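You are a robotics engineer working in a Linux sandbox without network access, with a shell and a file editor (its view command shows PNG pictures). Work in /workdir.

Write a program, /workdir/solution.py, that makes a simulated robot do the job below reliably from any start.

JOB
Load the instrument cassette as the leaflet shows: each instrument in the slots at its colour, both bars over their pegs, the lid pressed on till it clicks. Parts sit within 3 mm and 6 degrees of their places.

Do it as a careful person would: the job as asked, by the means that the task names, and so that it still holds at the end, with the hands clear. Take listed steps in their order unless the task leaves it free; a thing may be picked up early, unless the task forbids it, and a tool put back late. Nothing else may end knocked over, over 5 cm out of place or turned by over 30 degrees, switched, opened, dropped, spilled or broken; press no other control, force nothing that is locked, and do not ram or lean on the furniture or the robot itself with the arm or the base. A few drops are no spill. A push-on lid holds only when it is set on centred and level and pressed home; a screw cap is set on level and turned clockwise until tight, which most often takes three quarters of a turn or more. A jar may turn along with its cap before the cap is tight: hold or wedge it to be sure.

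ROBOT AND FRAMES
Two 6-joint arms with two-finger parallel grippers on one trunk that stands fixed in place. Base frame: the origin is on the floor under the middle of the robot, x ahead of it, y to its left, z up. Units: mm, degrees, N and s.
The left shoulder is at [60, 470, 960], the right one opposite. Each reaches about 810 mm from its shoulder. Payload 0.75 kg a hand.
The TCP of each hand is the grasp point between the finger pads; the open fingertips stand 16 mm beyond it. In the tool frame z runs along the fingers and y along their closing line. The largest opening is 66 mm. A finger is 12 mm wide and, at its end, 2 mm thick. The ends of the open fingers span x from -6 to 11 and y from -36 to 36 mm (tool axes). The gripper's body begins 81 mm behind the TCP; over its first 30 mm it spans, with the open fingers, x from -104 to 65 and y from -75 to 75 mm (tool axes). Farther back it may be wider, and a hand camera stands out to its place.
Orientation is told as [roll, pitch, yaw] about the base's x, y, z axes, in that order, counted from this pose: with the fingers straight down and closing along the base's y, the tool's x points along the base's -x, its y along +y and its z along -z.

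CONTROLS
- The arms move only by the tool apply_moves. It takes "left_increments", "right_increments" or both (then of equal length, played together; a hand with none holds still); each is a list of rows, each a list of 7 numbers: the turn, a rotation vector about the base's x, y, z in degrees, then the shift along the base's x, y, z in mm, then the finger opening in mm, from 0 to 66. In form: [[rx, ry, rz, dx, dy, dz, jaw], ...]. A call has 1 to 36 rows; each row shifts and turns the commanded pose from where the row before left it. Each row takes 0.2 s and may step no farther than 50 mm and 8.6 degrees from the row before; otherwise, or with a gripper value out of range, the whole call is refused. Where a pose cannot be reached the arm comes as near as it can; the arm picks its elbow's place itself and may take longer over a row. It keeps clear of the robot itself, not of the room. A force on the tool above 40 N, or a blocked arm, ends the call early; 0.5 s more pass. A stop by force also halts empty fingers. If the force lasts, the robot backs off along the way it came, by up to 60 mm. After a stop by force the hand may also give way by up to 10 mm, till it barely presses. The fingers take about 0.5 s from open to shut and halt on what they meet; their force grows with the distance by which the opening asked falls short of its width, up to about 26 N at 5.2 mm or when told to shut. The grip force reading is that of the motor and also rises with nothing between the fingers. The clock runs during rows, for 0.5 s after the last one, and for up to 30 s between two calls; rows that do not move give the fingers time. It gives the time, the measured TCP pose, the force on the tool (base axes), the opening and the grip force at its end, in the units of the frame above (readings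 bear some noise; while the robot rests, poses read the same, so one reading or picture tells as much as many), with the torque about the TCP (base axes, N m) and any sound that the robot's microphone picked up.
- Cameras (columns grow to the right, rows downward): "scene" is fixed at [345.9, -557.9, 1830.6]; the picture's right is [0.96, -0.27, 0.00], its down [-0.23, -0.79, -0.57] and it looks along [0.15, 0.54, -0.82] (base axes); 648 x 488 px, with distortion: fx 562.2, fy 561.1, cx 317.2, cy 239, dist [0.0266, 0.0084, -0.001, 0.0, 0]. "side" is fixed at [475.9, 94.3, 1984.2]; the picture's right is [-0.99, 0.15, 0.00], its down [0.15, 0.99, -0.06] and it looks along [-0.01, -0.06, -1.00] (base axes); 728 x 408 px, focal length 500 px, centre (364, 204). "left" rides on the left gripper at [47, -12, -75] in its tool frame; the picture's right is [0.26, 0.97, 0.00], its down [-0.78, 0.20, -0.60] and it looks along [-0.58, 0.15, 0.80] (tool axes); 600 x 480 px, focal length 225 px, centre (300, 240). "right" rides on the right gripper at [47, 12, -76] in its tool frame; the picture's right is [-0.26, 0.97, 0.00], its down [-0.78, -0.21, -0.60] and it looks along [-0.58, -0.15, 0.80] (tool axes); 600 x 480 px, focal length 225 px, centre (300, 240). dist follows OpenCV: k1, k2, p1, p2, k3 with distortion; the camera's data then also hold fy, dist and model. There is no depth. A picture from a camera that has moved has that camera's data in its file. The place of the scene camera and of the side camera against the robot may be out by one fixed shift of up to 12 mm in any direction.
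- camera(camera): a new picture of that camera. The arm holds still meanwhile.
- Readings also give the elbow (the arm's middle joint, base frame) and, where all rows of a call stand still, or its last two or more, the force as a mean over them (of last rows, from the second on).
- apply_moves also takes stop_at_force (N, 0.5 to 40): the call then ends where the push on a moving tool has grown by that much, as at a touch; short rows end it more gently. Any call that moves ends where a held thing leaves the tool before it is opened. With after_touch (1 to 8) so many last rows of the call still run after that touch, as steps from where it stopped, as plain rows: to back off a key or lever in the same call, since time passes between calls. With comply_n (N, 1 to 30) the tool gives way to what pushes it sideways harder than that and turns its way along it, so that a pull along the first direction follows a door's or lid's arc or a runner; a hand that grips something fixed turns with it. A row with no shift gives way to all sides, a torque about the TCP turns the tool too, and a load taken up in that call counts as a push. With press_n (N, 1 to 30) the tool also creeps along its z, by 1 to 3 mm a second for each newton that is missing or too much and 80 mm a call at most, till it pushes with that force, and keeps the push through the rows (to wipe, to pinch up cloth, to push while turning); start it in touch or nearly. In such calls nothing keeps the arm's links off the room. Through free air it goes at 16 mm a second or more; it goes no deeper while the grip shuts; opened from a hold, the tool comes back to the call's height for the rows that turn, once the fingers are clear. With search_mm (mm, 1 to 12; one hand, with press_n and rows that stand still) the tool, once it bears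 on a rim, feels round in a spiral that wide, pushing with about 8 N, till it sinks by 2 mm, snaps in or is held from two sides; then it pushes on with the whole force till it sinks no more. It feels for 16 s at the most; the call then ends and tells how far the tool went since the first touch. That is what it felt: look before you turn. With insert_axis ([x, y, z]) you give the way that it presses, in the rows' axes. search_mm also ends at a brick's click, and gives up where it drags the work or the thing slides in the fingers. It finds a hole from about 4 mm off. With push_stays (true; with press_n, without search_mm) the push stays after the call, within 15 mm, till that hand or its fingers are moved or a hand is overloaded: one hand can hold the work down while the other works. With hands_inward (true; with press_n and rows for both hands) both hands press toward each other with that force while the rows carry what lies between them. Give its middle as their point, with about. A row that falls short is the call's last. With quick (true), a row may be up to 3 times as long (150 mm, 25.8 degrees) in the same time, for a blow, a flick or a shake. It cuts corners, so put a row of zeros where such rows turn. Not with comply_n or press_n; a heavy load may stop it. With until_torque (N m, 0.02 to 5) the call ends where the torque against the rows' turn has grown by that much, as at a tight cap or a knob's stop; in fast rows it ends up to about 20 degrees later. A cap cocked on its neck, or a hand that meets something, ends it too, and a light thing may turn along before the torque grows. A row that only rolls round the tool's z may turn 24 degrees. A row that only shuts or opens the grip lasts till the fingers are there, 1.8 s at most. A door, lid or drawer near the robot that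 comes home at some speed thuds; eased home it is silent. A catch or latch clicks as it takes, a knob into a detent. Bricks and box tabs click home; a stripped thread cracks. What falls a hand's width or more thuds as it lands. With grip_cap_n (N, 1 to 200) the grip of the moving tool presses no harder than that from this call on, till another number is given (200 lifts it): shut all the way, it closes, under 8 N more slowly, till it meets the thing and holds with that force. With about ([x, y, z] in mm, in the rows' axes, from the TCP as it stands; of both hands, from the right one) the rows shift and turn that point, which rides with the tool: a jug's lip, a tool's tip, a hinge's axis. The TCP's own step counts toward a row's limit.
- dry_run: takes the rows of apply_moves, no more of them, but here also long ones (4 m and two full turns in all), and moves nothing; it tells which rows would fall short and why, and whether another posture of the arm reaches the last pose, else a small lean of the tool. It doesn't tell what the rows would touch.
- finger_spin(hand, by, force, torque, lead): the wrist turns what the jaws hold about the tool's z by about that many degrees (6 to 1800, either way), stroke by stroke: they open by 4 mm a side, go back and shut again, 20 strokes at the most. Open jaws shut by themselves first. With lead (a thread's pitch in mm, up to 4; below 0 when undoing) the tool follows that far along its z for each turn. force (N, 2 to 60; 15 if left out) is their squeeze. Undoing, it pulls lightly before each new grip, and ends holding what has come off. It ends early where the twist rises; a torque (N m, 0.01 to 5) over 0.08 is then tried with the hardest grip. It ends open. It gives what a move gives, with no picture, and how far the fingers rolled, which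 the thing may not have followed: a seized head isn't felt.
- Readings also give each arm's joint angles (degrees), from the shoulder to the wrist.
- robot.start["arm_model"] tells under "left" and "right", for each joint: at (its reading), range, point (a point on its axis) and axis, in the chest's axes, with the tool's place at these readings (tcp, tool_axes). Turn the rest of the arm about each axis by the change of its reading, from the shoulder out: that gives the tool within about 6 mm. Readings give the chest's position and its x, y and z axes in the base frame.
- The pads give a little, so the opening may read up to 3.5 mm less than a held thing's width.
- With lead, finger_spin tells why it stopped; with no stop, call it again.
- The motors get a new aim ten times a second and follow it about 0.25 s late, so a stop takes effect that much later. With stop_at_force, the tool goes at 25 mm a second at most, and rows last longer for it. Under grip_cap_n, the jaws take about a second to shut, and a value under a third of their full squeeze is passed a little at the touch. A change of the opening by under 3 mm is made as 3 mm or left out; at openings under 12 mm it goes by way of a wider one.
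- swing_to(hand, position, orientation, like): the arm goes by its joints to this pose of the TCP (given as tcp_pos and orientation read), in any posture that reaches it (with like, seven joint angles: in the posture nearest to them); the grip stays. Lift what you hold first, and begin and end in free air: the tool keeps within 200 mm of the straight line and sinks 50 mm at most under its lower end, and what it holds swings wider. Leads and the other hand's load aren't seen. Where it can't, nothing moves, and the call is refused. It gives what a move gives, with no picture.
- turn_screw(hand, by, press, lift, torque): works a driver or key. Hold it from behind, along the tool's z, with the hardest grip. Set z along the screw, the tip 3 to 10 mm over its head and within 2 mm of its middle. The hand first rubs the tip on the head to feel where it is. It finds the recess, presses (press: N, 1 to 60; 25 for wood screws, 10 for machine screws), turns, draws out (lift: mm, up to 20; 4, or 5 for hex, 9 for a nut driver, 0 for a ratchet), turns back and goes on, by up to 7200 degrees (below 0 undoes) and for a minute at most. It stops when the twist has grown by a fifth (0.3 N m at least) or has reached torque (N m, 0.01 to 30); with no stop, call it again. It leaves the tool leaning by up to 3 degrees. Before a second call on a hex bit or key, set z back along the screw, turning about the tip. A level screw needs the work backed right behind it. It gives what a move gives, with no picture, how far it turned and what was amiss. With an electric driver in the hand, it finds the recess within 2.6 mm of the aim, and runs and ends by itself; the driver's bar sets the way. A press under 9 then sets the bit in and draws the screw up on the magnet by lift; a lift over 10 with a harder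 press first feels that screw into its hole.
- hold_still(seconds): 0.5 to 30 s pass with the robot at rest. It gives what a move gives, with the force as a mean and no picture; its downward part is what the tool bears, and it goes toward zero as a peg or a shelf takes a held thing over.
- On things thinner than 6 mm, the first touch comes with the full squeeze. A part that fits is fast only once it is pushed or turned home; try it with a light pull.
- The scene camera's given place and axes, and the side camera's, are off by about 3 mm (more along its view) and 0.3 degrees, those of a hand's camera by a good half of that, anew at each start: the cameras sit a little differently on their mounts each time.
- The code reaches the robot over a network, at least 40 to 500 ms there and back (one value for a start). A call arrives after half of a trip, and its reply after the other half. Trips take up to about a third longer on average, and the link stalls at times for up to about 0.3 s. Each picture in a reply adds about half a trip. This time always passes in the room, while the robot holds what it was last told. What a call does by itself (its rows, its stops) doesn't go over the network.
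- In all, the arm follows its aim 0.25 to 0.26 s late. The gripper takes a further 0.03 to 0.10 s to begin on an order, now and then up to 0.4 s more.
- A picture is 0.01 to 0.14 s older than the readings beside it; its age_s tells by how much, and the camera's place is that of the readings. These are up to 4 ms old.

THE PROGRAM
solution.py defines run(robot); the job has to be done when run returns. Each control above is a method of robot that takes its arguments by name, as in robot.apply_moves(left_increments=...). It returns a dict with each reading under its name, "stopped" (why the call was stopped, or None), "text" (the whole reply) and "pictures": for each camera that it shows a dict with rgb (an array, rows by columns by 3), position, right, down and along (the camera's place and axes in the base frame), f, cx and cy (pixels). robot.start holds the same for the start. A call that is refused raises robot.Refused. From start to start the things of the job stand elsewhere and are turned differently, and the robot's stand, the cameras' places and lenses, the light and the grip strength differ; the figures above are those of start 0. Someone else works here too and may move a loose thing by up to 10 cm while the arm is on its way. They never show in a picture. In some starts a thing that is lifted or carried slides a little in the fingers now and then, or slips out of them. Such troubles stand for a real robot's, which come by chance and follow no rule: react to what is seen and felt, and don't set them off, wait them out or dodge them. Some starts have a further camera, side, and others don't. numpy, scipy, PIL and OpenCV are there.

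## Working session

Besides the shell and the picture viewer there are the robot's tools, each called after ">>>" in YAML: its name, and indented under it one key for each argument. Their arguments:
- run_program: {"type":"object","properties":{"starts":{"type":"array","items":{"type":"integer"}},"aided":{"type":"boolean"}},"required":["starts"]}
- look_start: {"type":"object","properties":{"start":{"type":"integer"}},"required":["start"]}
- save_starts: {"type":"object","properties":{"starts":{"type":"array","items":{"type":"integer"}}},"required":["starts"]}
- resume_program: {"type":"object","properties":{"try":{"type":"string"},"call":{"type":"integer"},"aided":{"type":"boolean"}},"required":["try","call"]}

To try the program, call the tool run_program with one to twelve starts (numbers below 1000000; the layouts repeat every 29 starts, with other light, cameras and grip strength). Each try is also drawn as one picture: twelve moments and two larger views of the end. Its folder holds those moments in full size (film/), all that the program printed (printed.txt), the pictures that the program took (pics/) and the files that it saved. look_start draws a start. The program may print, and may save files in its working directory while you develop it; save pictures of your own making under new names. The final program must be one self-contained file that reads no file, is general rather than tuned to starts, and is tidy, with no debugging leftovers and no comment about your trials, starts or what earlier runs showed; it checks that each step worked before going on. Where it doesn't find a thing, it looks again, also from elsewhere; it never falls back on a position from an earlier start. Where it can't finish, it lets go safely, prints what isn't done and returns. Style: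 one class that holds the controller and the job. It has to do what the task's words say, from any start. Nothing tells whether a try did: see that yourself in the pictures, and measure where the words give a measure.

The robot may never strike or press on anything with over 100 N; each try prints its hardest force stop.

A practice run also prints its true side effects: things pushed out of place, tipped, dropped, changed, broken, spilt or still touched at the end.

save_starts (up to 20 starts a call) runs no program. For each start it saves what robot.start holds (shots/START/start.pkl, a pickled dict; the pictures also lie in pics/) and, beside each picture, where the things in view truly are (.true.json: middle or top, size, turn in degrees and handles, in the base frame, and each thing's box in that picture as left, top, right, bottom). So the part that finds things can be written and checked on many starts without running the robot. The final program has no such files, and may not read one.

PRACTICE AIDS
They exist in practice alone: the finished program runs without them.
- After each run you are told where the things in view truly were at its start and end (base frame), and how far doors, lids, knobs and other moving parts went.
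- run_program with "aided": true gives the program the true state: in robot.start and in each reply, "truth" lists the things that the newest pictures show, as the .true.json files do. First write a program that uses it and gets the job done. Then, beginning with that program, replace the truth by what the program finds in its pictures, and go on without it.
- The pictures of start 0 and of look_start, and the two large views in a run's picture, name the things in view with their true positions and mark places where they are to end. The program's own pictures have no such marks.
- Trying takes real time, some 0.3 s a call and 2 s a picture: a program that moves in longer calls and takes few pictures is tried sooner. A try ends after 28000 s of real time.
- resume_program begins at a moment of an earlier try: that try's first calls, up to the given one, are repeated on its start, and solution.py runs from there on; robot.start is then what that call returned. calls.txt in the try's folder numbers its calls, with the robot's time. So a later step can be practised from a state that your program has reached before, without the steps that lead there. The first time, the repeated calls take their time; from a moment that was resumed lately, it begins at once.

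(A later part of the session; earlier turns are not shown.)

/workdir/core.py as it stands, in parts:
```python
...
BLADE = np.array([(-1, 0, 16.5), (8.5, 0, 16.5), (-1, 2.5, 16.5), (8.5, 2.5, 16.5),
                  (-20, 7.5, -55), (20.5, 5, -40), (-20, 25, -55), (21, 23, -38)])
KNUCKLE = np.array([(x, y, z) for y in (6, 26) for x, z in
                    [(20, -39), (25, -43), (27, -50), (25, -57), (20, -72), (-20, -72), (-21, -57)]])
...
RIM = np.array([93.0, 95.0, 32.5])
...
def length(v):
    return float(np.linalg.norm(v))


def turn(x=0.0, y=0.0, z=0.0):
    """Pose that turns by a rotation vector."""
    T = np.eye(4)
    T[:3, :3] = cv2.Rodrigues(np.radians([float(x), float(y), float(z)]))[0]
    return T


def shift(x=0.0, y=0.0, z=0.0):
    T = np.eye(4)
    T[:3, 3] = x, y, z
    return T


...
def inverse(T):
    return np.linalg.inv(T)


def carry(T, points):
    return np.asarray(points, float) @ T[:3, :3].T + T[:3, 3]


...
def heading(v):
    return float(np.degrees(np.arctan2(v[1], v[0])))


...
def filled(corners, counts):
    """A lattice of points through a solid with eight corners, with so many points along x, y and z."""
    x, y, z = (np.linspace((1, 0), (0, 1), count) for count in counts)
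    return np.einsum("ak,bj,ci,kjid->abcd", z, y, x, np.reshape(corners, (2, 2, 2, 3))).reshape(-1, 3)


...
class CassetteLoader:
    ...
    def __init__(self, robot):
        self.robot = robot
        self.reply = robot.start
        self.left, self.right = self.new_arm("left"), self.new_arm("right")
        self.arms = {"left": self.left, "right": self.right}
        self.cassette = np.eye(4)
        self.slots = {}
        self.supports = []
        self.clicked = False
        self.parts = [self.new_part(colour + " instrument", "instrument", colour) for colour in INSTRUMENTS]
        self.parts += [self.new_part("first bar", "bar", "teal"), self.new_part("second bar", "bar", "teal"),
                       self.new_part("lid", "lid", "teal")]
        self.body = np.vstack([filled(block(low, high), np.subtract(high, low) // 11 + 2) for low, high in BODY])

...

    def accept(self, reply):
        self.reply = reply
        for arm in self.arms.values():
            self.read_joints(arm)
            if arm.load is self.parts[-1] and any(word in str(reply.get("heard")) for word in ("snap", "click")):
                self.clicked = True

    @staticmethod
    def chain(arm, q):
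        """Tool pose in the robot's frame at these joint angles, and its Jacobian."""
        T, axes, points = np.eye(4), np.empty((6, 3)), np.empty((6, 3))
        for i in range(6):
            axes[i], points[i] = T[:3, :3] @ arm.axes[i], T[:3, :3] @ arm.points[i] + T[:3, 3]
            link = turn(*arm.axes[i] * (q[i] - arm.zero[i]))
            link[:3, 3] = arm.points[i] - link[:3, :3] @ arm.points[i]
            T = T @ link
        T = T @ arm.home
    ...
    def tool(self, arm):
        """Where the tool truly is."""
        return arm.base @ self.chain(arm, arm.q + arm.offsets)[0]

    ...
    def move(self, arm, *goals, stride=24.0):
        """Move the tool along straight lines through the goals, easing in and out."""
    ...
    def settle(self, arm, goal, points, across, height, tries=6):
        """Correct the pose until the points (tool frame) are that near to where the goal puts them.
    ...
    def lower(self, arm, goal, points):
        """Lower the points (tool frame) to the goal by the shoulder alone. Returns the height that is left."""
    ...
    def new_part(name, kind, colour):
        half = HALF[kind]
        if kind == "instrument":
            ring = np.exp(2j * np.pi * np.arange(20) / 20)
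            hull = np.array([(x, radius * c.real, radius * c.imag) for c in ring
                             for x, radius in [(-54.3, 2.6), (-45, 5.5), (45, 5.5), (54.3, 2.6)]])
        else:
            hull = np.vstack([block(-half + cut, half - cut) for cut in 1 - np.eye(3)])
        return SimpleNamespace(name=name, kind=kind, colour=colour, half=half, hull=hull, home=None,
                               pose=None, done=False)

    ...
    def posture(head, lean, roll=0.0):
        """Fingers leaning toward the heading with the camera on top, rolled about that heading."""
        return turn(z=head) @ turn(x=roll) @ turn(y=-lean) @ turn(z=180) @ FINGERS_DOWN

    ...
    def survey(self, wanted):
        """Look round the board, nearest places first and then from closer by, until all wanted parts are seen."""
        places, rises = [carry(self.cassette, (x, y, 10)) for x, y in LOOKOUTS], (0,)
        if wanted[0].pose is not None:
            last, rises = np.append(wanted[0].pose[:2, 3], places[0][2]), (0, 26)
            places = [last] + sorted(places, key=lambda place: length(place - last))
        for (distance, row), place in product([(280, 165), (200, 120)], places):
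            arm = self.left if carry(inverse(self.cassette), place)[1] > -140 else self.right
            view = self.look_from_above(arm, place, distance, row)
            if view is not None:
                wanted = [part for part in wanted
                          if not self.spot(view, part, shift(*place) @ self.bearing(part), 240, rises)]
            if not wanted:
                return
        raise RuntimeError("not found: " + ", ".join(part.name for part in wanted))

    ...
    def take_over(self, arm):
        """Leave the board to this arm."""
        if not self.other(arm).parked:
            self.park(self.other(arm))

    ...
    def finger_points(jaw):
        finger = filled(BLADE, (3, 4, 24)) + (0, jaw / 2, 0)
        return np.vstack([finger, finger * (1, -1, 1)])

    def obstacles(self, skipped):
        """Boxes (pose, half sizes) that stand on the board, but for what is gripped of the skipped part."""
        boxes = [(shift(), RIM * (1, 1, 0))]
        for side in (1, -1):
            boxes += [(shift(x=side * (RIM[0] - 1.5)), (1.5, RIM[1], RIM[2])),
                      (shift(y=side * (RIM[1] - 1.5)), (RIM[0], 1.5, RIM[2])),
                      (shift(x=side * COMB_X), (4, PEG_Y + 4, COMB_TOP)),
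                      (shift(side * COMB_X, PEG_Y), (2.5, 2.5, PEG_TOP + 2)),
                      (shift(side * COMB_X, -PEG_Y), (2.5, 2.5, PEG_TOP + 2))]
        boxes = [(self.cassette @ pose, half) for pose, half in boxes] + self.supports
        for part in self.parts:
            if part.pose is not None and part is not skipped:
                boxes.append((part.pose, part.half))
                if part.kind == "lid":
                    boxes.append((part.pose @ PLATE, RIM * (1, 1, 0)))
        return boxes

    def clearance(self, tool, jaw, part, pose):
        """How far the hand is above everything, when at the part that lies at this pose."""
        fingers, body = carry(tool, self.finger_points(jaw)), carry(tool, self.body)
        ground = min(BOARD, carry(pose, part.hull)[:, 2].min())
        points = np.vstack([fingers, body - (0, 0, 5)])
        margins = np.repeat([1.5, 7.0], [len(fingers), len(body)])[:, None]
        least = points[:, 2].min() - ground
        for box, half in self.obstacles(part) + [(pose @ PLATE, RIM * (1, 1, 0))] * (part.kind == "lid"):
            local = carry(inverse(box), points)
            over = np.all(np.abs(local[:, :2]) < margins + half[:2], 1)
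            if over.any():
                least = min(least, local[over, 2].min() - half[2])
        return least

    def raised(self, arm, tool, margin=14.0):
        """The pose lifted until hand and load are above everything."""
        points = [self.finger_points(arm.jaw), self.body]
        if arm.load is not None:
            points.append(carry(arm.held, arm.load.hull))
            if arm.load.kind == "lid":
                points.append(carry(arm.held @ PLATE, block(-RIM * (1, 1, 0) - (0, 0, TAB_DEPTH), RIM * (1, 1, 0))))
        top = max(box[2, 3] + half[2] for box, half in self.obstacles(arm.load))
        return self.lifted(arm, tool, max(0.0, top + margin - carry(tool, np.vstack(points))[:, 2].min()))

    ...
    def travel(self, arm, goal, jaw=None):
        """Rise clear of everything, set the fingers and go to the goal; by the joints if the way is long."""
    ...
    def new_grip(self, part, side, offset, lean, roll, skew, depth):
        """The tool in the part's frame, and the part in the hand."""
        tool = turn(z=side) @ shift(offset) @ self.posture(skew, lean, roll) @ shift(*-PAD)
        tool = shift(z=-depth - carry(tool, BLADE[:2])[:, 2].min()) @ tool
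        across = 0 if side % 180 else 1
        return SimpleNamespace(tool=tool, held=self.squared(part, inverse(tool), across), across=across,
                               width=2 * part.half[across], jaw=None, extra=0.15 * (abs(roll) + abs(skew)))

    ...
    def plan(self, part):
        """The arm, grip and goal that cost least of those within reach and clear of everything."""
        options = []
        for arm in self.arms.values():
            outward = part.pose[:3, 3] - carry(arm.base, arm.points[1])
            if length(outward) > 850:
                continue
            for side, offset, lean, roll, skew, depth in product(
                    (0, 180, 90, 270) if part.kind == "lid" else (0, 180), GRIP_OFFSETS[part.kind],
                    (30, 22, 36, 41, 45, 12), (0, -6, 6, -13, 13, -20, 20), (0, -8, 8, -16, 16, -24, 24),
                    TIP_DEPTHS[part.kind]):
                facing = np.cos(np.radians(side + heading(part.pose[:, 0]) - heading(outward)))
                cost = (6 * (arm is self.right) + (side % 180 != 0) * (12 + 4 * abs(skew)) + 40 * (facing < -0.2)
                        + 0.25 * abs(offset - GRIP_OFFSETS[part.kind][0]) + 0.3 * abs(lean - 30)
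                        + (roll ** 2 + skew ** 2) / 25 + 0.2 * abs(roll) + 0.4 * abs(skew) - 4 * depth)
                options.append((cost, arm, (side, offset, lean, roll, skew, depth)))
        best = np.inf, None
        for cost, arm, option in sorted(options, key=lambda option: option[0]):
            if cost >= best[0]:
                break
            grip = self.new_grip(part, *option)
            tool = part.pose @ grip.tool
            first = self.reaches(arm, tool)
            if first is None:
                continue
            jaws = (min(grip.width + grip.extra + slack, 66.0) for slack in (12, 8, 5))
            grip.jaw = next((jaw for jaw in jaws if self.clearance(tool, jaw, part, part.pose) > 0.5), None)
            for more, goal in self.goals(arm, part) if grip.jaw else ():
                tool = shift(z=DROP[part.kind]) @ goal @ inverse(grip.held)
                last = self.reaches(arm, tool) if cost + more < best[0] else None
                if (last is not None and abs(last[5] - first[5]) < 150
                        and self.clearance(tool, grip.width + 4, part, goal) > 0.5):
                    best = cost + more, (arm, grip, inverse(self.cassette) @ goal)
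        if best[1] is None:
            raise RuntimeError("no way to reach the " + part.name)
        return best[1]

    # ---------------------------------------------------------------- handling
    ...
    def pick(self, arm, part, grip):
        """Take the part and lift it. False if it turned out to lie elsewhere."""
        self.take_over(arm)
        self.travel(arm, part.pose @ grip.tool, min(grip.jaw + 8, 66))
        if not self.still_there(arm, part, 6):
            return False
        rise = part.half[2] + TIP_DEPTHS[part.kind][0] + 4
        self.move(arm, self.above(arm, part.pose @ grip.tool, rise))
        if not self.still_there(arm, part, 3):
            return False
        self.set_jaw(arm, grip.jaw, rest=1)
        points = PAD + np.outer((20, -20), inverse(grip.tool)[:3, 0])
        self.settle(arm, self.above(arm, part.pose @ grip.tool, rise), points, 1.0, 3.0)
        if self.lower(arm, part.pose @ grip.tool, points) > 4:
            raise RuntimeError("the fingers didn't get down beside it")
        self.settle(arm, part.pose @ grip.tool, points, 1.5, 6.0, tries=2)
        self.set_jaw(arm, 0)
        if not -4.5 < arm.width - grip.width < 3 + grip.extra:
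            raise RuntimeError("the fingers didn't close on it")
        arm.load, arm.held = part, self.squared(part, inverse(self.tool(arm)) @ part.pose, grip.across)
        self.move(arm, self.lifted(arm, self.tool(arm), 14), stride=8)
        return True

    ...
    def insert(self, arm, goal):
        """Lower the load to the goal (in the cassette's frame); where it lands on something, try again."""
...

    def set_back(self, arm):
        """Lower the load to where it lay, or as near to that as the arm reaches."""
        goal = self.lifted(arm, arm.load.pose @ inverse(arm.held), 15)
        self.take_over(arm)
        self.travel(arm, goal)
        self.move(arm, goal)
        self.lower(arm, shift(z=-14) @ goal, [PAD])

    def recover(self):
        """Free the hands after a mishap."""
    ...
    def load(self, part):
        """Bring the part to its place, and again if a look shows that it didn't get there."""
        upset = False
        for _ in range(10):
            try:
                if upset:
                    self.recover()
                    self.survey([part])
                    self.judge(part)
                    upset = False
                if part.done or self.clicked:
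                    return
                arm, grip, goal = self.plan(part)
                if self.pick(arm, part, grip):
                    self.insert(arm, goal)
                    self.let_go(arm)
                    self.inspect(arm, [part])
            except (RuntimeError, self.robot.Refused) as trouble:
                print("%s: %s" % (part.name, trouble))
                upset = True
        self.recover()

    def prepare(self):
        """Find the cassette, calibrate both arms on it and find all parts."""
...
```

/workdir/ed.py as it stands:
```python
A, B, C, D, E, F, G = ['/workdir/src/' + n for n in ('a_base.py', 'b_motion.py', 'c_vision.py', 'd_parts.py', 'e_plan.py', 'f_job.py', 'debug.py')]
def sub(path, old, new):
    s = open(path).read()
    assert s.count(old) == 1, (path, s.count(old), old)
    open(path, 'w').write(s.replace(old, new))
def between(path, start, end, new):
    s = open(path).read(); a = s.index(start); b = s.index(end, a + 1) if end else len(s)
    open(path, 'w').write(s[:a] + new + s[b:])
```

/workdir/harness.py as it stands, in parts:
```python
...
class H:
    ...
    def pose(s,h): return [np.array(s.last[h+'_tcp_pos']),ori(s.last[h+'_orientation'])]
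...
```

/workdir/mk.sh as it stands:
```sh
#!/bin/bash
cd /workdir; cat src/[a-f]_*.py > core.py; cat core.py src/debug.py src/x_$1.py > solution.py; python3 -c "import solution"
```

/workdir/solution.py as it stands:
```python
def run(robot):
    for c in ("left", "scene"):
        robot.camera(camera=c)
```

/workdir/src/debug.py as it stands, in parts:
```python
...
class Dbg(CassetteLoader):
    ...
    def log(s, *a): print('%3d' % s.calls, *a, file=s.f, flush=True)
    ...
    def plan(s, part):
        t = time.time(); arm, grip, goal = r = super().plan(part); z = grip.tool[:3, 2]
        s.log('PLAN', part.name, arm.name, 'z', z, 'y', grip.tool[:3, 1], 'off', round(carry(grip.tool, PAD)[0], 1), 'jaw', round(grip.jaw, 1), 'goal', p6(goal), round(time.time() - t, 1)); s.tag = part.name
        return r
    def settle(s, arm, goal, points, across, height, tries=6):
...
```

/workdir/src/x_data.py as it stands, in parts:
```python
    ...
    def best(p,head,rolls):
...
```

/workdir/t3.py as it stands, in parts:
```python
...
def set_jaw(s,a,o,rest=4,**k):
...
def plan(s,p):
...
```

View /workdir/v/a.png

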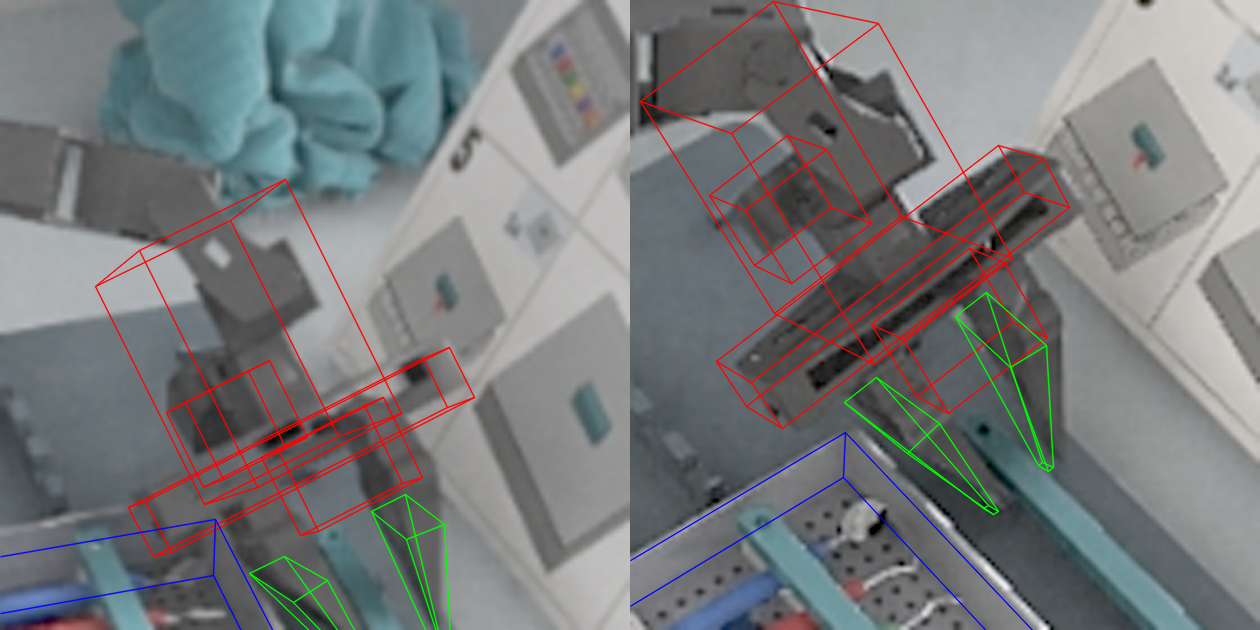

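```bash
cd /workdir && python3 - <<'EOF'
from ed import *
between(E, "    @staticmethod\n    def finger_points", "    def obstacles", '''    def hand_points(self, *jaws):
        """Points of the blades at these openings, and of the rest of the hand at the first of them."""
        blades = np.vstack([filled(BLADE, (3, 4, 24)) + (0, jaw / 2, 0) for jaw in jaws])
        knuckle = KNUCKLE + (0, jaws[0] / 2, 0)
        return np.vstack([blades, blades * (1, -1, 1)]), np.vstack([knuckle, knuckle * (1, -1, 1), self.body])

''')
sub(E, '''    def clearance(self, tool, jaw, part, pose):
        """How far the hand is above everything, when at the part that lies at this pose."""
        fingers, body = carry(tool, self.finger_points(jaw)), carry(tool, self.body)
''', '''    def clearance(self, tool, jaws, part, pose):
        """How far the hand is above everything at these openings, when at the part that lies at this pose."""
        fingers, body = (carry(tool, points) for points in self.hand_points(*jaws))
''')
sub(E, "points = [self.finger_points(arm.jaw), self.body]", "points = list(self.hand_points(arm.jaw))")
sub(E, """            last, rises = np.append(wanted[0].pose[:2, 3], places[0][2]), (0, 26)
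            places = [last] + sorted(places, key=lambda place: length(place - last))
""", """            self.searches += 1
            last, rises = np.append(wanted[0].pose[:2, 3], places[0][2]), (0, -11, 13, 26)
            places.sort(key=lambda place: length(place - last))
            places.insert(0, last + carry(turn(z=110 * self.searches), (25, 0, 0)))
""")
sub(A, "        self.clicked = False\n", "        self.searches = 0\n        self.clicked = False\n")
sub(D, "pose=None, done=False)", "pose=None, done=False, missed=[])")
sub(F, """            grip.jaw = next((jaw for jaw in jaws if self.clearance(tool, jaw, part, part.pose) > 0.5), None)
""", """            grip.jaw = next((jaw for jaw in jaws
                             if self.clearance(tool, (jaw, grip.width), part, part.pose) > 0.5), None)
""")
sub(F, "self.clearance(tool, grip.width + 4, part, goal)", "self.clearance(tool, (grip.width + 4,), part, goal)")
sub(F, """        if best[1] is None:
            raise RuntimeError("no way to reach the " + part.name)
        return best[1]
""", """        return best[1]
""")
sub(F, "of those within reach and clear of everything.\"\"\"", "of those within reach and clear of everything, or None.\"\"\"")
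sub(F, "+ 0.4 * abs(skew) - 4 * depth)", "+ 0.4 * abs(skew) - 4 * depth\n                        + 6 * part.missed.count((arm.name, offset)))")
sub(F, """across=across,
                               width=2 * part.half[across], jaw=None, extra=0.15 * (abs(roll) + abs(skew)))""",
"""across=across, offset=offset,
                               width=2 * part.half[across], jaw=None, extra=0.15 * (abs(roll) + abs(skew)))""")
sub(F, """        if self.lower(arm, part.pose @ grip.tool, points) > 4:
            raise RuntimeError("the fingers didn't get down beside it")
        self.settle(arm, part.pose @ grip.tool, points, 1.5, 6.0, tries=2)
        self.set_jaw(arm, 0)
        if not -4.5 < arm.width - grip.width < 3 + grip.extra:
            raise RuntimeError("the fingers didn't close on it")
""", """        if self.lower(arm, part.pose @ grip.tool, points) < 4:
            self.settle(arm, part.pose @ grip.tool, points, 1.5, 6.0, tries=2)
            self.set_jaw(arm, 0)
        if arm.jaw or not grip.width - 4.5 < arm.width < 1.1 * grip.width + grip.extra:
            part.missed.append((arm.name, grip.offset))
            raise RuntimeError("the fingers didn't get hold of it")
""")
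sub(F, "    def set_back(self, arm):", '''    def make_room(self, part):
        """Push the cassette a little away from a part that has come to lie against its wall."""
        arm, spot = self.left, carry(inverse(self.cassette), part.pose[:3, 3])
        if not 0 < np.max(np.abs(spot[:2]) - RIM[:2]) < 20 or spot[2] > 12:
            raise RuntimeError("there is no way to grip it")
        wall = self.cassette @ turn(z=90 * round(heading(spot) / 90))
        tip = self.posture(-45, 25) @ shift(*-BLADE[:2].mean(0))
        start, end = (shift(*carry(wall, (x, 0, RIM[2] - 9))) @ tip for x in (RIM[0] + 18, RIM[0] - 18))
        self.take_over(arm)
        self.travel(arm, start, 3)
        self.move(arm, start, end, start, stride=8)
        self.survey([part])

    def set_back(self, arm):''')
sub(F, """                arm, grip, goal = self.plan(part)
                if self.pick(arm, part, grip):
""", """                arm, grip, goal = self.plan(part)
                if arm is None:
                    self.make_room(part)
                elif self.pick(arm, part, grip):
""")
sub(F, "best = np.inf, None\n", "best = np.inf, (None, None, None)\n")
sub(F, """                upset = True
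        self.recover()
""", """                upset = True
        if not part.done:
            raise RuntimeError("giving up on the " + part.name)
""")
sub(F, "clear of everything, or None.", "clear of everything, if any.")
sub(G, "t = time.time(); arm, grip, goal = r = super().plan(part); z = grip.tool[:3, 2]", "t = time.time(); arm, grip, goal = r = super().plan(part)\n        if arm is None: s.log('NO PLAN', part.name, round(time.time() - t, 1)); return r\n        z = grip.tool[:3, 2]")
EOF
./mk.sh job; (python3 t3.py $(seq 0 14) > v/t3a.txt & python3 t3.py $(seq 15 28) > v/t3b.txt; wait); cat v/t3a.txt v/t3b.txt | sed 's/gre:[^|]*| //;s/red:[^|]*| //;s/blu:[^|]*| //;s/yel:[^|]*| //;s/pur:[^|]*| //;s/fir:[^|]*| //;s/ora:[^|]*| //;s/| lid.*//' | paste - - -; grep -h "ok fir\|ok sec" runs/02[1-4]*/log.txt | awk '{printf "%s/%s ", $4, $5}'
```

```text
0 [green instrument: the fingers didn't get hold of it] | [green instrument: the fingers didn't get hold of it] | gre:l l30 r-0 s-0 o12 j23 | [green instrument: the fingers didn't get hold of it] | [green instrument: the fingers didn't get hold of it] | gre:l l30 r-0 s-0 o-12 j23 | [green instrument: the fingers didn't get hold of it] | gre:l l30 r-0 s-0 o12 j23 | [green instrument: the fingers didn't get hold of it] | [green instrument: the fingers didn't get hold of it] | gre:l l30 r-0 s-0 o-12 j23 | [green instrument: the fingers didn't get hold of it] | gre:l l30 r-0 s-0 o12 j23 | [green instrument: the fingers didn't get hold of it] | [green instrument: the fingers didn't get hold of it] | [giving up on the green instrument] | [Not in place: green instrument, red instrument, blue instrument, orange instrument, purple instrument, yellow instrument, first bar, second bar, lid]	1 [green instrument: the fingers didn't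 get hold of it] | [green instrument: the fingers didn't get hold of it] | gre:l l30 r-0 s-0 o12 j23 | [green instrument: the fingers didn't get hold of it] | [green instrument: the fingers didn't get hold of it] | gre:l l30 r-0 s-0 o-12 j23 | [green instrument: the fingers didn't get hold of it] | gre:l l30 r-0 s-0 o12 j23 | [green instrument: the fingers didn't get hold of it] | [green instrument: the fingers didn't get hold of it] | gre:l l30 r-0 s-0 o-12 j23 | [green instrument: the fingers didn't get hold of it] | gre:l l30 r-0 s-0 o12 j23 | [green instrument: the fingers didn't get hold of it] | [green instrument: the fingers didn't get hold of it] | [giving up on the green instrument] | [Not in place: green instrument, red instrument, blue instrument, orange instrument, purple instrument, yellow instrument, first bar, second bar, lid]	2 [green instrument: the fingers didn't get hold of it] | [green instrument: the fingers didn't get hold of it] | gre:l l30 r-0 s-0 o12 j23 | [green instrument: the fingers didn't get hold of it] | [green instrument: the fingers didn't get hold of it] | gre:l l30 r-0 s-0 o-12 j23 | [green instrument: the fingers didn't get hold of it] | gre:l l30 r-0 s-0 o12 j23 | [green instrument: the fingers didn't get hold of it] | [green instrument: the fingers didn't get hold of it] | gre:l l30 r-0 s-0 o-12 j23 | [green instrument: the fingers didn't get hold of it] | gre:l l30 r-0 s-0 o12 j23 | [green instrument: the fingers didn't get hold of it] | [green instrument: the fingers didn't get hold of it] | [giving up on the green instrument] | [Not in place: green instrument, red instrument, blue instrument, orange instrument, purple instrument, yellow instrument, first bar, second bar, lid]
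3 [green instrument: the fingers didn't get hold of it] | [green instrument: the fingers didn't get hold of it] | gre:l l30 r-0 s-0 o12 j23 | [green instrument: the fingers didn't get hold of it] | [green instrument: the fingers didn't get hold of it] | gre:l l30 r-0 s-0 o-12 j23 | [green instrument: the fingers didn't get hold of it] | gre:l l30 r-0 s-0 o12 j23 | [green instrument: the fingers didn't get hold of it] | [green instrument: the fingers didn't get hold of it] | gre:l l30 r-0 s-0 o-12 j23 | [green instrument: the fingers didn't get hold of it] | gre:l l30 r-0 s-0 o12 j23 | [green instrument: the fingers didn't get hold of it] | [green instrument: the fingers didn't get hold of it] | [giving up on the green instrument] | [Not in place: green instrument, red instrument, blue instrument, orange instrument, purple instrument, yellow instrument, first bar, second bar, lid]	4 [green instrument: the fingers didn't get hold of it] | [green instrument: the fingers didn't get hold of it] | gre:l l30 r-0 s-0 o12 j23 | [green instrument: the fingers didn't get hold of it] | [green instrument: the fingers didn't get hold of it] | gre:l l30 r-0 s-0 o-12 j23 | [green instrument: the fingers didn't get hold of it] | gre:l l30 r-0 s-0 o12 j23 | [green instrument: the fingers didn't get hold of it] | [green instrument: the fingers didn't get hold of it] | gre:l l30 r-0 s-0 o-12 j23 | [green instrument: the fingers didn't get hold of it] | gre:l l30 r-0 s-0 o12 j23 | [green instrument: the fingers didn't get hold of it] | [green instrument: the fingers didn't get hold of it] | [giving up on the green instrument] | [Not in place: green instrument, red instrument, blue instrument, orange instrument, purple instrument, yellow instrument, first bar, second bar, lid]	5 [green instrument: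 the fingers didn't get hold of it] | [green instrument: the fingers didn't get hold of it] | gre:l l30 r-0 s-0 o12 j23 | [green instrument: the fingers didn't get hold of it] | [green instrument: the fingers didn't get hold of it] | gre:l l30 r-0 s-0 o-12 j23 | [green instrument: the fingers didn't get hold of it] | gre:l l30 r-0 s-0 o12 j23 | [green instrument: the fingers didn't get hold of it] | [green instrument: the fingers didn't get hold of it] | gre:l l30 r-0 s-0 o-12 j23 | [green instrument: the fingers didn't get hold of it] | gre:l l30 r-0 s-0 o12 j23 | [green instrument: the fingers didn't get hold of it] | [green instrument: the fingers didn't get hold of it] | [giving up on the green instrument] | [Not in place: green instrument, red instrument, blue instrument, orange instrument, purple instrument, yellow instrument, first bar, second bar, lid]
6 [green instrument: the fingers didn't get hold of it] | [green instrument: the fingers didn't get hold of it] | gre:l l30 r-0 s-0 o12 j23 | [green instrument: the fingers didn't get hold of it] | [green instrument: the fingers didn't get hold of it] | gre:l l30 r-0 s-0 o-12 j23 | [green instrument: the fingers didn't get hold of it] | gre:l l30 r-0 s-0 o12 j23 | [green instrument: the fingers didn't get hold of it] | [green instrument: the fingers didn't get hold of it] | gre:l l30 r-0 s-0 o-12 j23 | [green instrument: the fingers didn't get hold of it] | gre:l l30 r-0 s-0 o12 j23 | [green instrument: the fingers didn't get hold of it] | [green instrument: the fingers didn't get hold of it] | [giving up on the green instrument] | [Not in place: green instrument, red instrument, blue instrument, orange instrument, purple instrument, yellow instrument, first bar, second bar, lid]	7 [green instrument: the fingers didn't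 get hold of it] | [green instrument: the fingers didn't get hold of it] | gre:l l30 r-0 s-0 o12 j23 | [green instrument: the fingers didn't get hold of it] | [green instrument: the fingers didn't get hold of it] | gre:l l30 r-0 s-0 o-12 j23 | [green instrument: the fingers didn't get hold of it] | gre:l l30 r-0 s-0 o12 j23 | [green instrument: the fingers didn't get hold of it] | [green instrument: the fingers didn't get hold of it] | gre:l l30 r-0 s-0 o-12 j23 | [green instrument: the fingers didn't get hold of it] | gre:l l30 r-0 s-0 o12 j23 | [green instrument: the fingers didn't get hold of it] | [green instrument: the fingers didn't get hold of it] | [giving up on the green instrument] | [Not in place: green instrument, red instrument, blue instrument, orange instrument, purple instrument, yellow instrument, first bar, second bar, lid]	8 [green instrument: the fingers didn't get hold of it] | [green instrument: the fingers didn't get hold of it] | gre:l l30 r-0 s-0 o12 j23 | [green instrument: the fingers didn't get hold of it] | [green instrument: the fingers didn't get hold of it] | gre:l l30 r-0 s-0 o-12 j23 | [green instrument: the fingers didn't get hold of it] | gre:l l30 r-0 s-0 o12 j23 | [green instrument: the fingers didn't get hold of it] | [green instrument: the fingers didn't get hold of it] | gre:l l30 r-0 s-0 o-12 j23 | [green instrument: the fingers didn't get hold of it] | gre:l l30 r-0 s-0 o12 j23 | [green instrument: the fingers didn't get hold of it] | [green instrument: the fingers didn't get hold of it] | [giving up on the green instrument] | [Not in place: green instrument, red instrument, blue instrument, orange instrument, purple instrument, yellow instrument, first bar, second bar, lid]
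9 [green instrument: the fingers didn't get hold of it] | [green instrument: the fingers didn't get hold of it] | gre:l l30 r-0 s-0 o12 j23 | [green instrument: the fingers didn't get hold of it] | [green instrument: the fingers didn't get hold of it] | gre:l l30 r-0 s-0 o-12 j23 | [green instrument: the fingers didn't get hold of it] | gre:l l30 r-0 s-0 o12 j23 | [green instrument: the fingers didn't get hold of it] | [green instrument: the fingers didn't get hold of it] | gre:l l30 r-0 s-0 o-12 j23 | [green instrument: the fingers didn't get hold of it] | gre:l l30 r-0 s-0 o12 j23 | [green instrument: the fingers didn't get hold of it] | [green instrument: the fingers didn't get hold of it] | [giving up on the green instrument] | [Not in place: green instrument, red instrument, blue instrument, orange instrument, purple instrument, yellow instrument, first bar, second bar, lid]	10 [green instrument: the fingers didn't get hold of it] | [green instrument: the fingers didn't get hold of it] | gre:l l30 r-0 s-0 o12 j23 | [green instrument: the fingers didn't get hold of it] | [green instrument: the fingers didn't get hold of it] | gre:l l30 r-0 s-0 o-12 j23 | [green instrument: the fingers didn't get hold of it] | gre:l l30 r-0 s-0 o12 j23 | [green instrument: the fingers didn't get hold of it] | [green instrument: the fingers didn't get hold of it] | gre:l l30 r-0 s-0 o-12 j23 | [green instrument: the fingers didn't get hold of it] | gre:l l30 r-0 s-0 o12 j23 | [green instrument: the fingers didn't get hold of it] | [green instrument: the fingers didn't get hold of it] | [giving up on the green instrument] | [Not in place: green instrument, red instrument, blue instrument, orange instrument, purple instrument, yellow instrument, first bar, second bar, lid]	11 [green instrument: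 the fingers didn't get hold of it] | [green instrument: the fingers didn't get hold of it] | gre:l l30 r-0 s-0 o12 j23 | [green instrument: the fingers didn't get hold of it] | [green instrument: the fingers didn't get hold of it] | gre:l l30 r-0 s-0 o-12 j23 | [green instrument: the fingers didn't get hold of it] | gre:l l30 r-0 s-0 o12 j23 | [green instrument: the fingers didn't get hold of it] | [green instrument: the fingers didn't get hold of it] | gre:l l30 r-0 s-0 o-12 j23 | [green instrument: the fingers didn't get hold of it] | gre:l l30 r-0 s-0 o12 j23 | [green instrument: the fingers didn't get hold of it] | [green instrument: the fingers didn't get hold of it] | [giving up on the green instrument] | [Not in place: green instrument, red instrument, blue instrument, orange instrument, purple instrument, yellow instrument, first bar, second bar, lid]
12 [green instrument: the fingers didn't get hold of it] | [green instrument: the fingers didn't get hold of it] | gre:l l30 r-0 s-0 o12 j23 | [green instrument: the fingers didn't get hold of it] | [green instrument: the fingers didn't get hold of it] | gre:l l30 r-0 s-0 o-12 j23 | [green instrument: the fingers didn't get hold of it] | gre:l l30 r-0 s-0 o12 j23 | [green instrument: the fingers didn't get hold of it] | [green instrument: the fingers didn't get hold of it] | gre:l l30 r-0 s-0 o-12 j23 | [green instrument: the fingers didn't get hold of it] | gre:l l30 r-0 s-0 o12 j23 | [green instrument: the fingers didn't get hold of it] | [green instrument: the fingers didn't get hold of it] | [giving up on the green instrument] | [Not in place: green instrument, red instrument, blue instrument, orange instrument, purple instrument, yellow instrument, first bar, second bar, lid]	13 [green instrument: the fingers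 didn't get hold of it] | [green instrument: the fingers didn't get hold of it] | gre:l l30 r-0 s-0 o12 j23 | [green instrument: the fingers didn't get hold of it] | [green instrument: the fingers didn't get hold of it] | gre:l l30 r-0 s-0 o-12 j23 | [green instrument: the fingers didn't get hold of it] | gre:l l30 r-0 s-0 o12 j23 | [green instrument: the fingers didn't get hold of it] | [green instrument: the fingers didn't get hold of it] | gre:l l30 r-0 s-0 o-12 j23 | [green instrument: the fingers didn't get hold of it] | gre:l l30 r-0 s-0 o12 j23 | [green instrument: the fingers didn't get hold of it] | [green instrument: the fingers didn't get hold of it] | [giving up on the green instrument] | [Not in place: green instrument, red instrument, blue instrument, orange instrument, purple instrument, yellow instrument, first bar, second bar, lid]	14 [green instrument: the fingers didn't get hold of it] | [green instrument: the fingers didn't get hold of it] | gre:l l30 r-0 s-0 o12 j23 | [green instrument: the fingers didn't get hold of it] | [green instrument: the fingers didn't get hold of it] | gre:l l30 r-0 s-0 o-12 j23 | [green instrument: the fingers didn't get hold of it] | gre:l l30 r-0 s-0 o12 j23 | [green instrument: the fingers didn't get hold of it] | [green instrument: the fingers didn't get hold of it] | gre:l l30 r-0 s-0 o-12 j23 | [green instrument: the fingers didn't get hold of it] | gre:l l30 r-0 s-0 o12 j23 | [green instrument: the fingers didn't get hold of it] | [green instrument: the fingers didn't get hold of it] | [giving up on the green instrument] | [Not in place: green instrument, red instrument, blue instrument, orange instrument, purple instrument, yellow instrument, first bar, second bar, lid]
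15 [green instrument: the fingers didn't get hold of it] | [green instrument: the fingers didn't get hold of it] | gre:l l30 r-0 s-0 o12 j23 | [green instrument: the fingers didn't get hold of it] | [green instrument: the fingers didn't get hold of it] | gre:l l30 r-0 s-0 o-12 j23 | [green instrument: the fingers didn't get hold of it] | gre:l l30 r-0 s-0 o12 j23 | [green instrument: the fingers didn't get hold of it] | [green instrument: the fingers didn't get hold of it] | gre:l l30 r-0 s-0 o-12 j23 | [green instrument: the fingers didn't get hold of it] | gre:l l30 r-0 s-0 o12 j23 | [green instrument: the fingers didn't get hold of it] | [green instrument: the fingers didn't get hold of it] | [giving up on the green instrument] | [Not in place: green instrument, red instrument, blue instrument, orange instrument, purple instrument, yellow instrument, first bar, second bar, lid]	16 [green instrument: the fingers didn't get hold of it] | [green instrument: the fingers didn't get hold of it] | gre:l l30 r-0 s-0 o12 j23 | [green instrument: the fingers didn't get hold of it] | [green instrument: the fingers didn't get hold of it] | gre:l l30 r-0 s-0 o-12 j23 | [green instrument: the fingers didn't get hold of it] | gre:l l30 r-0 s-0 o12 j23 | [green instrument: the fingers didn't get hold of it] | [green instrument: the fingers didn't get hold of it] | gre:l l30 r-0 s-0 o-12 j23 | [green instrument: the fingers didn't get hold of it] | gre:l l30 r-0 s-0 o12 j23 | [green instrument: the fingers didn't get hold of it] | [green instrument: the fingers didn't get hold of it] | [giving up on the green instrument] | [Not in place: green instrument, red instrument, blue instrument, orange instrument, purple instrument, yellow instrument, first bar, second bar, lid]	17 [green instrument: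 the fingers didn't get hold of it] | [green instrument: the fingers didn't get hold of it] | gre:l l30 r-0 s-0 o12 j23 | [green instrument: the fingers didn't get hold of it] | [green instrument: the fingers didn't get hold of it] | gre:l l30 r-0 s-0 o-12 j23 | [green instrument: the fingers didn't get hold of it] | gre:l l30 r-0 s-0 o12 j23 | [green instrument: the fingers didn't get hold of it] | [green instrument: the fingers didn't get hold of it] | gre:l l30 r-0 s-0 o-12 j23 | [green instrument: the fingers didn't get hold of it] | gre:l l30 r-0 s-0 o12 j23 | [green instrument: the fingers didn't get hold of it] | [green instrument: the fingers didn't get hold of it] | [giving up on the green instrument] | [Not in place: green instrument, red instrument, blue instrument, orange instrument, purple instrument, yellow instrument, first bar, second bar, lid]
18 [green instrument: the fingers didn't get hold of it] | [green instrument: the fingers didn't get hold of it] | gre:l l30 r-0 s-0 o12 j23 | [green instrument: the fingers didn't get hold of it] | [green instrument: the fingers didn't get hold of it] | gre:l l30 r-0 s-0 o-12 j23 | [green instrument: the fingers didn't get hold of it] | gre:l l30 r-0 s-0 o12 j23 | [green instrument: the fingers didn't get hold of it] | [green instrument: the fingers didn't get hold of it] | gre:l l30 r-0 s-0 o-12 j23 | [green instrument: the fingers didn't get hold of it] | gre:l l30 r-0 s-0 o12 j23 | [green instrument: the fingers didn't get hold of it] | [green instrument: the fingers didn't get hold of it] | [giving up on the green instrument] | [Not in place: green instrument, red instrument, blue instrument, orange instrument, purple instrument, yellow instrument, first bar, second bar, lid]	19 [green instrument: the fingers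 didn't get hold of it] | [green instrument: the fingers didn't get hold of it] | gre:l l30 r-0 s-0 o12 j23 | [green instrument: the fingers didn't get hold of it] | [green instrument: the fingers didn't get hold of it] | gre:l l30 r-0 s-0 o-12 j23 | [green instrument: the fingers didn't get hold of it] | gre:l l30 r-0 s-0 o12 j23 | [green instrument: the fingers didn't get hold of it] | [green instrument: the fingers didn't get hold of it] | gre:l l30 r-0 s-0 o-12 j23 | [green instrument: the fingers didn't get hold of it] | gre:l l30 r-0 s-0 o12 j23 | [green instrument: the fingers didn't get hold of it] | [green instrument: the fingers didn't get hold of it] | [giving up on the green instrument] | [Not in place: green instrument, red instrument, blue instrument, orange instrument, purple instrument, yellow instrument, first bar, second bar, lid]	20 [green instrument: the fingers didn't get hold of it] | [green instrument: the fingers didn't get hold of it] | gre:l l30 r-0 s-0 o12 j23 | [green instrument: the fingers didn't get hold of it] | [green instrument: the fingers didn't get hold of it] | gre:l l30 r-0 s-0 o-12 j23 | [green instrument: the fingers didn't get hold of it] | gre:l l30 r-0 s-0 o12 j23 | [green instrument: the fingers didn't get hold of it] | [green instrument: the fingers didn't get hold of it] | gre:l l30 r-0 s-0 o-12 j23 | [green instrument: the fingers didn't get hold of it] | gre:l l30 r-0 s-0 o12 j23 | [green instrument: the fingers didn't get hold of it] | [green instrument: the fingers didn't get hold of it] | [giving up on the green instrument] | [Not in place: green instrument, red instrument, blue instrument, orange instrument, purple instrument, yellow instrument, first bar, second bar, lid]
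21 [green instrument: the fingers didn't get hold of it] | [green instrument: the fingers didn't get hold of it] | gre:l l30 r-0 s-0 o12 j23 | [green instrument: the fingers didn't get hold of it] | [green instrument: the fingers didn't get hold of it] | gre:l l30 r-0 s-0 o-12 j23 | [green instrument: the fingers didn't get hold of it] | gre:l l30 r-0 s-0 o12 j23 | [green instrument: the fingers didn't get hold of it] | [green instrument: the fingers didn't get hold of it] | gre:l l30 r-0 s-0 o-12 j23 | [green instrument: the fingers didn't get hold of it] | gre:l l30 r-0 s-0 o12 j23 | [green instrument: the fingers didn't get hold of it] | [green instrument: the fingers didn't get hold of it] | [giving up on the green instrument] | [Not in place: green instrument, red instrument, blue instrument, orange instrument, purple instrument, yellow instrument, first bar, second bar, lid]	22 [green instrument: the fingers didn't get hold of it] | [green instrument: the fingers didn't get hold of it] | gre:l l30 r-0 s-0 o12 j23 | [green instrument: the fingers didn't get hold of it] | [green instrument: the fingers didn't get hold of it] | gre:l l30 r-0 s-0 o-12 j23 | [green instrument: the fingers didn't get hold of it] | gre:l l30 r-0 s-0 o12 j23 | [green instrument: the fingers didn't get hold of it] | [green instrument: the fingers didn't get hold of it] | gre:l l30 r-0 s-0 o-12 j23 | [green instrument: the fingers didn't get hold of it] | gre:l l30 r-0 s-0 o12 j23 | [green instrument: the fingers didn't get hold of it] | [green instrument: the fingers didn't get hold of it] | [giving up on the green instrument] | [Not in place: green instrument, red instrument, blue instrument, orange instrument, purple instrument, yellow instrument, first bar, second bar, lid]	23 [green instrument: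 the fingers didn't get hold of it] | [green instrument: the fingers didn't get hold of it] | gre:l l30 r-0 s-0 o12 j23 | [green instrument: the fingers didn't get hold of it] | [green instrument: the fingers didn't get hold of it] | gre:l l30 r-0 s-0 o-12 j23 | [green instrument: the fingers didn't get hold of it] | gre:l l30 r-0 s-0 o12 j23 | [green instrument: the fingers didn't get hold of it] | [green instrument: the fingers didn't get hold of it] | gre:l l30 r-0 s-0 o-12 j23 | [green instrument: the fingers didn't get hold of it] | gre:l l30 r-0 s-0 o12 j23 | [green instrument: the fingers didn't get hold of it] | [green instrument: the fingers didn't get hold of it] | [giving up on the green instrument] | [Not in place: green instrument, red instrument, blue instrument, orange instrument, purple instrument, yellow instrument, first bar, second bar, lid]
24 [green instrument: the fingers didn't get hold of it] | [green instrument: the fingers didn't get hold of it] | gre:l l30 r-0 s-0 o12 j23 | [green instrument: the fingers didn't get hold of it] | [green instrument: the fingers didn't get hold of it] | gre:l l30 r-0 s-0 o-12 j23 | [green instrument: the fingers didn't get hold of it] | gre:l l30 r-0 s-0 o12 j23 | [green instrument: the fingers didn't get hold of it] | [green instrument: the fingers didn't get hold of it] | gre:l l30 r-0 s-0 o-12 j23 | [green instrument: the fingers didn't get hold of it] | gre:l l30 r-0 s-0 o12 j23 | [green instrument: the fingers didn't get hold of it] | [green instrument: the fingers didn't get hold of it] | [giving up on the green instrument] | [Not in place: green instrument, red instrument, blue instrument, orange instrument, purple instrument, yellow instrument, first bar, second bar, lid]	25 [green instrument: the fingers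 didn't get hold of it] | [green instrument: the fingers didn't get hold of it] | gre:l l30 r-0 s-0 o12 j23 | [green instrument: the fingers didn't get hold of it] | [green instrument: the fingers didn't get hold of it] | gre:l l30 r-0 s-0 o-12 j23 | [green instrument: the fingers didn't get hold of it] | gre:l l30 r-0 s-0 o12 j23 | [green instrument: the fingers didn't get hold of it] | [green instrument: the fingers didn't get hold of it] | gre:l l30 r-0 s-0 o-12 j23 | [green instrument: the fingers didn't get hold of it] | gre:l l30 r-0 s-0 o12 j23 | [green instrument: the fingers didn't get hold of it] | [green instrument: the fingers didn't get hold of it] | [giving up on the green instrument] | [Not in place: green instrument, red instrument, blue instrument, orange instrument, purple instrument, yellow instrument, first bar, second bar, lid]	26 [green instrument: the fingers didn't get hold of it] | [green instrument: the fingers didn't get hold of it] | gre:l l30 r-0 s-0 o12 j23 | [green instrument: the fingers didn't get hold of it] | [green instrument: the fingers didn't get hold of it] | gre:l l30 r-0 s-0 o-12 j23 | [green instrument: the fingers didn't get hold of it] | gre:l l30 r-0 s-0 o12 j23 | [green instrument: the fingers didn't get hold of it] | [green instrument: the fingers didn't get hold of it] | gre:l l30 r-0 s-0 o-12 j23 | [green instrument: the fingers didn't get hold of it] | gre:l l30 r-0 s-0 o12 j23 | [green instrument: the fingers didn't get hold of it] | [green instrument: the fingers didn't get hold of it] | [giving up on the green instrument] | [Not in place: green instrument, red instrument, blue instrument, orange instrument, purple instrument, yellow instrument, first bar, second bar, lid]
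27 [green instrument: the fingers didn't get hold of it] | [green instrument: the fingers didn't get hold of it] | gre:l l30 r-0 s-0 o12 j23 | [green instrument: the fingers didn't get hold of it] | [green instrument: the fingers didn't get hold of it] | gre:l l30 r-0 s-0 o-12 j23 | [green instrument: the fingers didn't get hold of it] | gre:l l30 r-0 s-0 o12 j23 | [green instrument: the fingers didn't get hold of it] | [green instrument: the fingers didn't get hold of it] | gre:l l30 r-0 s-0 o-12 j23 | [green instrument: the fingers didn't get hold of it] | gre:l l30 r-0 s-0 o12 j23 | [green instrument: the fingers didn't get hold of it] | [green instrument: the fingers didn't get hold of it] | [giving up on the green instrument] | [Not in place: green instrument, red instrument, blue instrument, orange instrument, purple instrument, yellow instrument, first bar, second bar, lid]	28 [green instrument: the fingers didn't get hold of it] | [green instrument: the fingers didn't get hold of it] | gre:l l30 r-0 s-0 o12 j23 | [green instrument: the fingers didn't get hold of it] | [green instrument: the fingers didn't get hold of it] | gre:l l30 r-0 s-0 o-12 j23 | [green instrument: the fingers didn't get hold of it] | gre:l l30 r-0 s-0 o12 j23 | [green instrument: the fingers didn't get hold of it] | [green instrument: the fingers didn't get hold of it] | gre:l l30 r-0 s-0 o-12 j23 | [green instrument: the fingers didn't get hold of it] | gre:l l30 r-0 s-0 o12 j23 | [green instrument: the fingers didn't get hold of it] | [green instrument: the fingers didn't get hold of it] | [giving up on the green instrument] | [Not in place: green instrument, red instrument, blue instrument, orange instrument, purple instrument, yellow instrument, first bar, second bar, lid]	
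0.6/-0.5 0.5/-0.5 0.6/-0.7 0.4/0.1 0.4/-0.7 0.6/-0.2 0.5/0.0 0.4/0.3 0.9/0.3 0.2/1.2 0.4/-0.6 0.3/-0.8 0.6/-0.6 0.5/-0.7 0.3/-0.6 0.4/-0.8 0.4/-0.4 0.6/-0.6 0.4/-0.1 0.6/-0.3 0.2/1.5 0.6/-0.5 1.3/0.5 1.2/0.4 0.5/-0.6 0.5/-0.2 0.6/0.1 0.2/1.9 0.8/1.4 0.5/-0.6 0.3/-0.4 1.6/0.7 0.7/0.3 0.4/-0.0 0.5/0.1 0.3/0.8 0.4/0.6 0.8/0.7 0.4/-0.4 1.1/-0.8 0.2/-0.8 0.2/-0.1 0.6/0.0 
```

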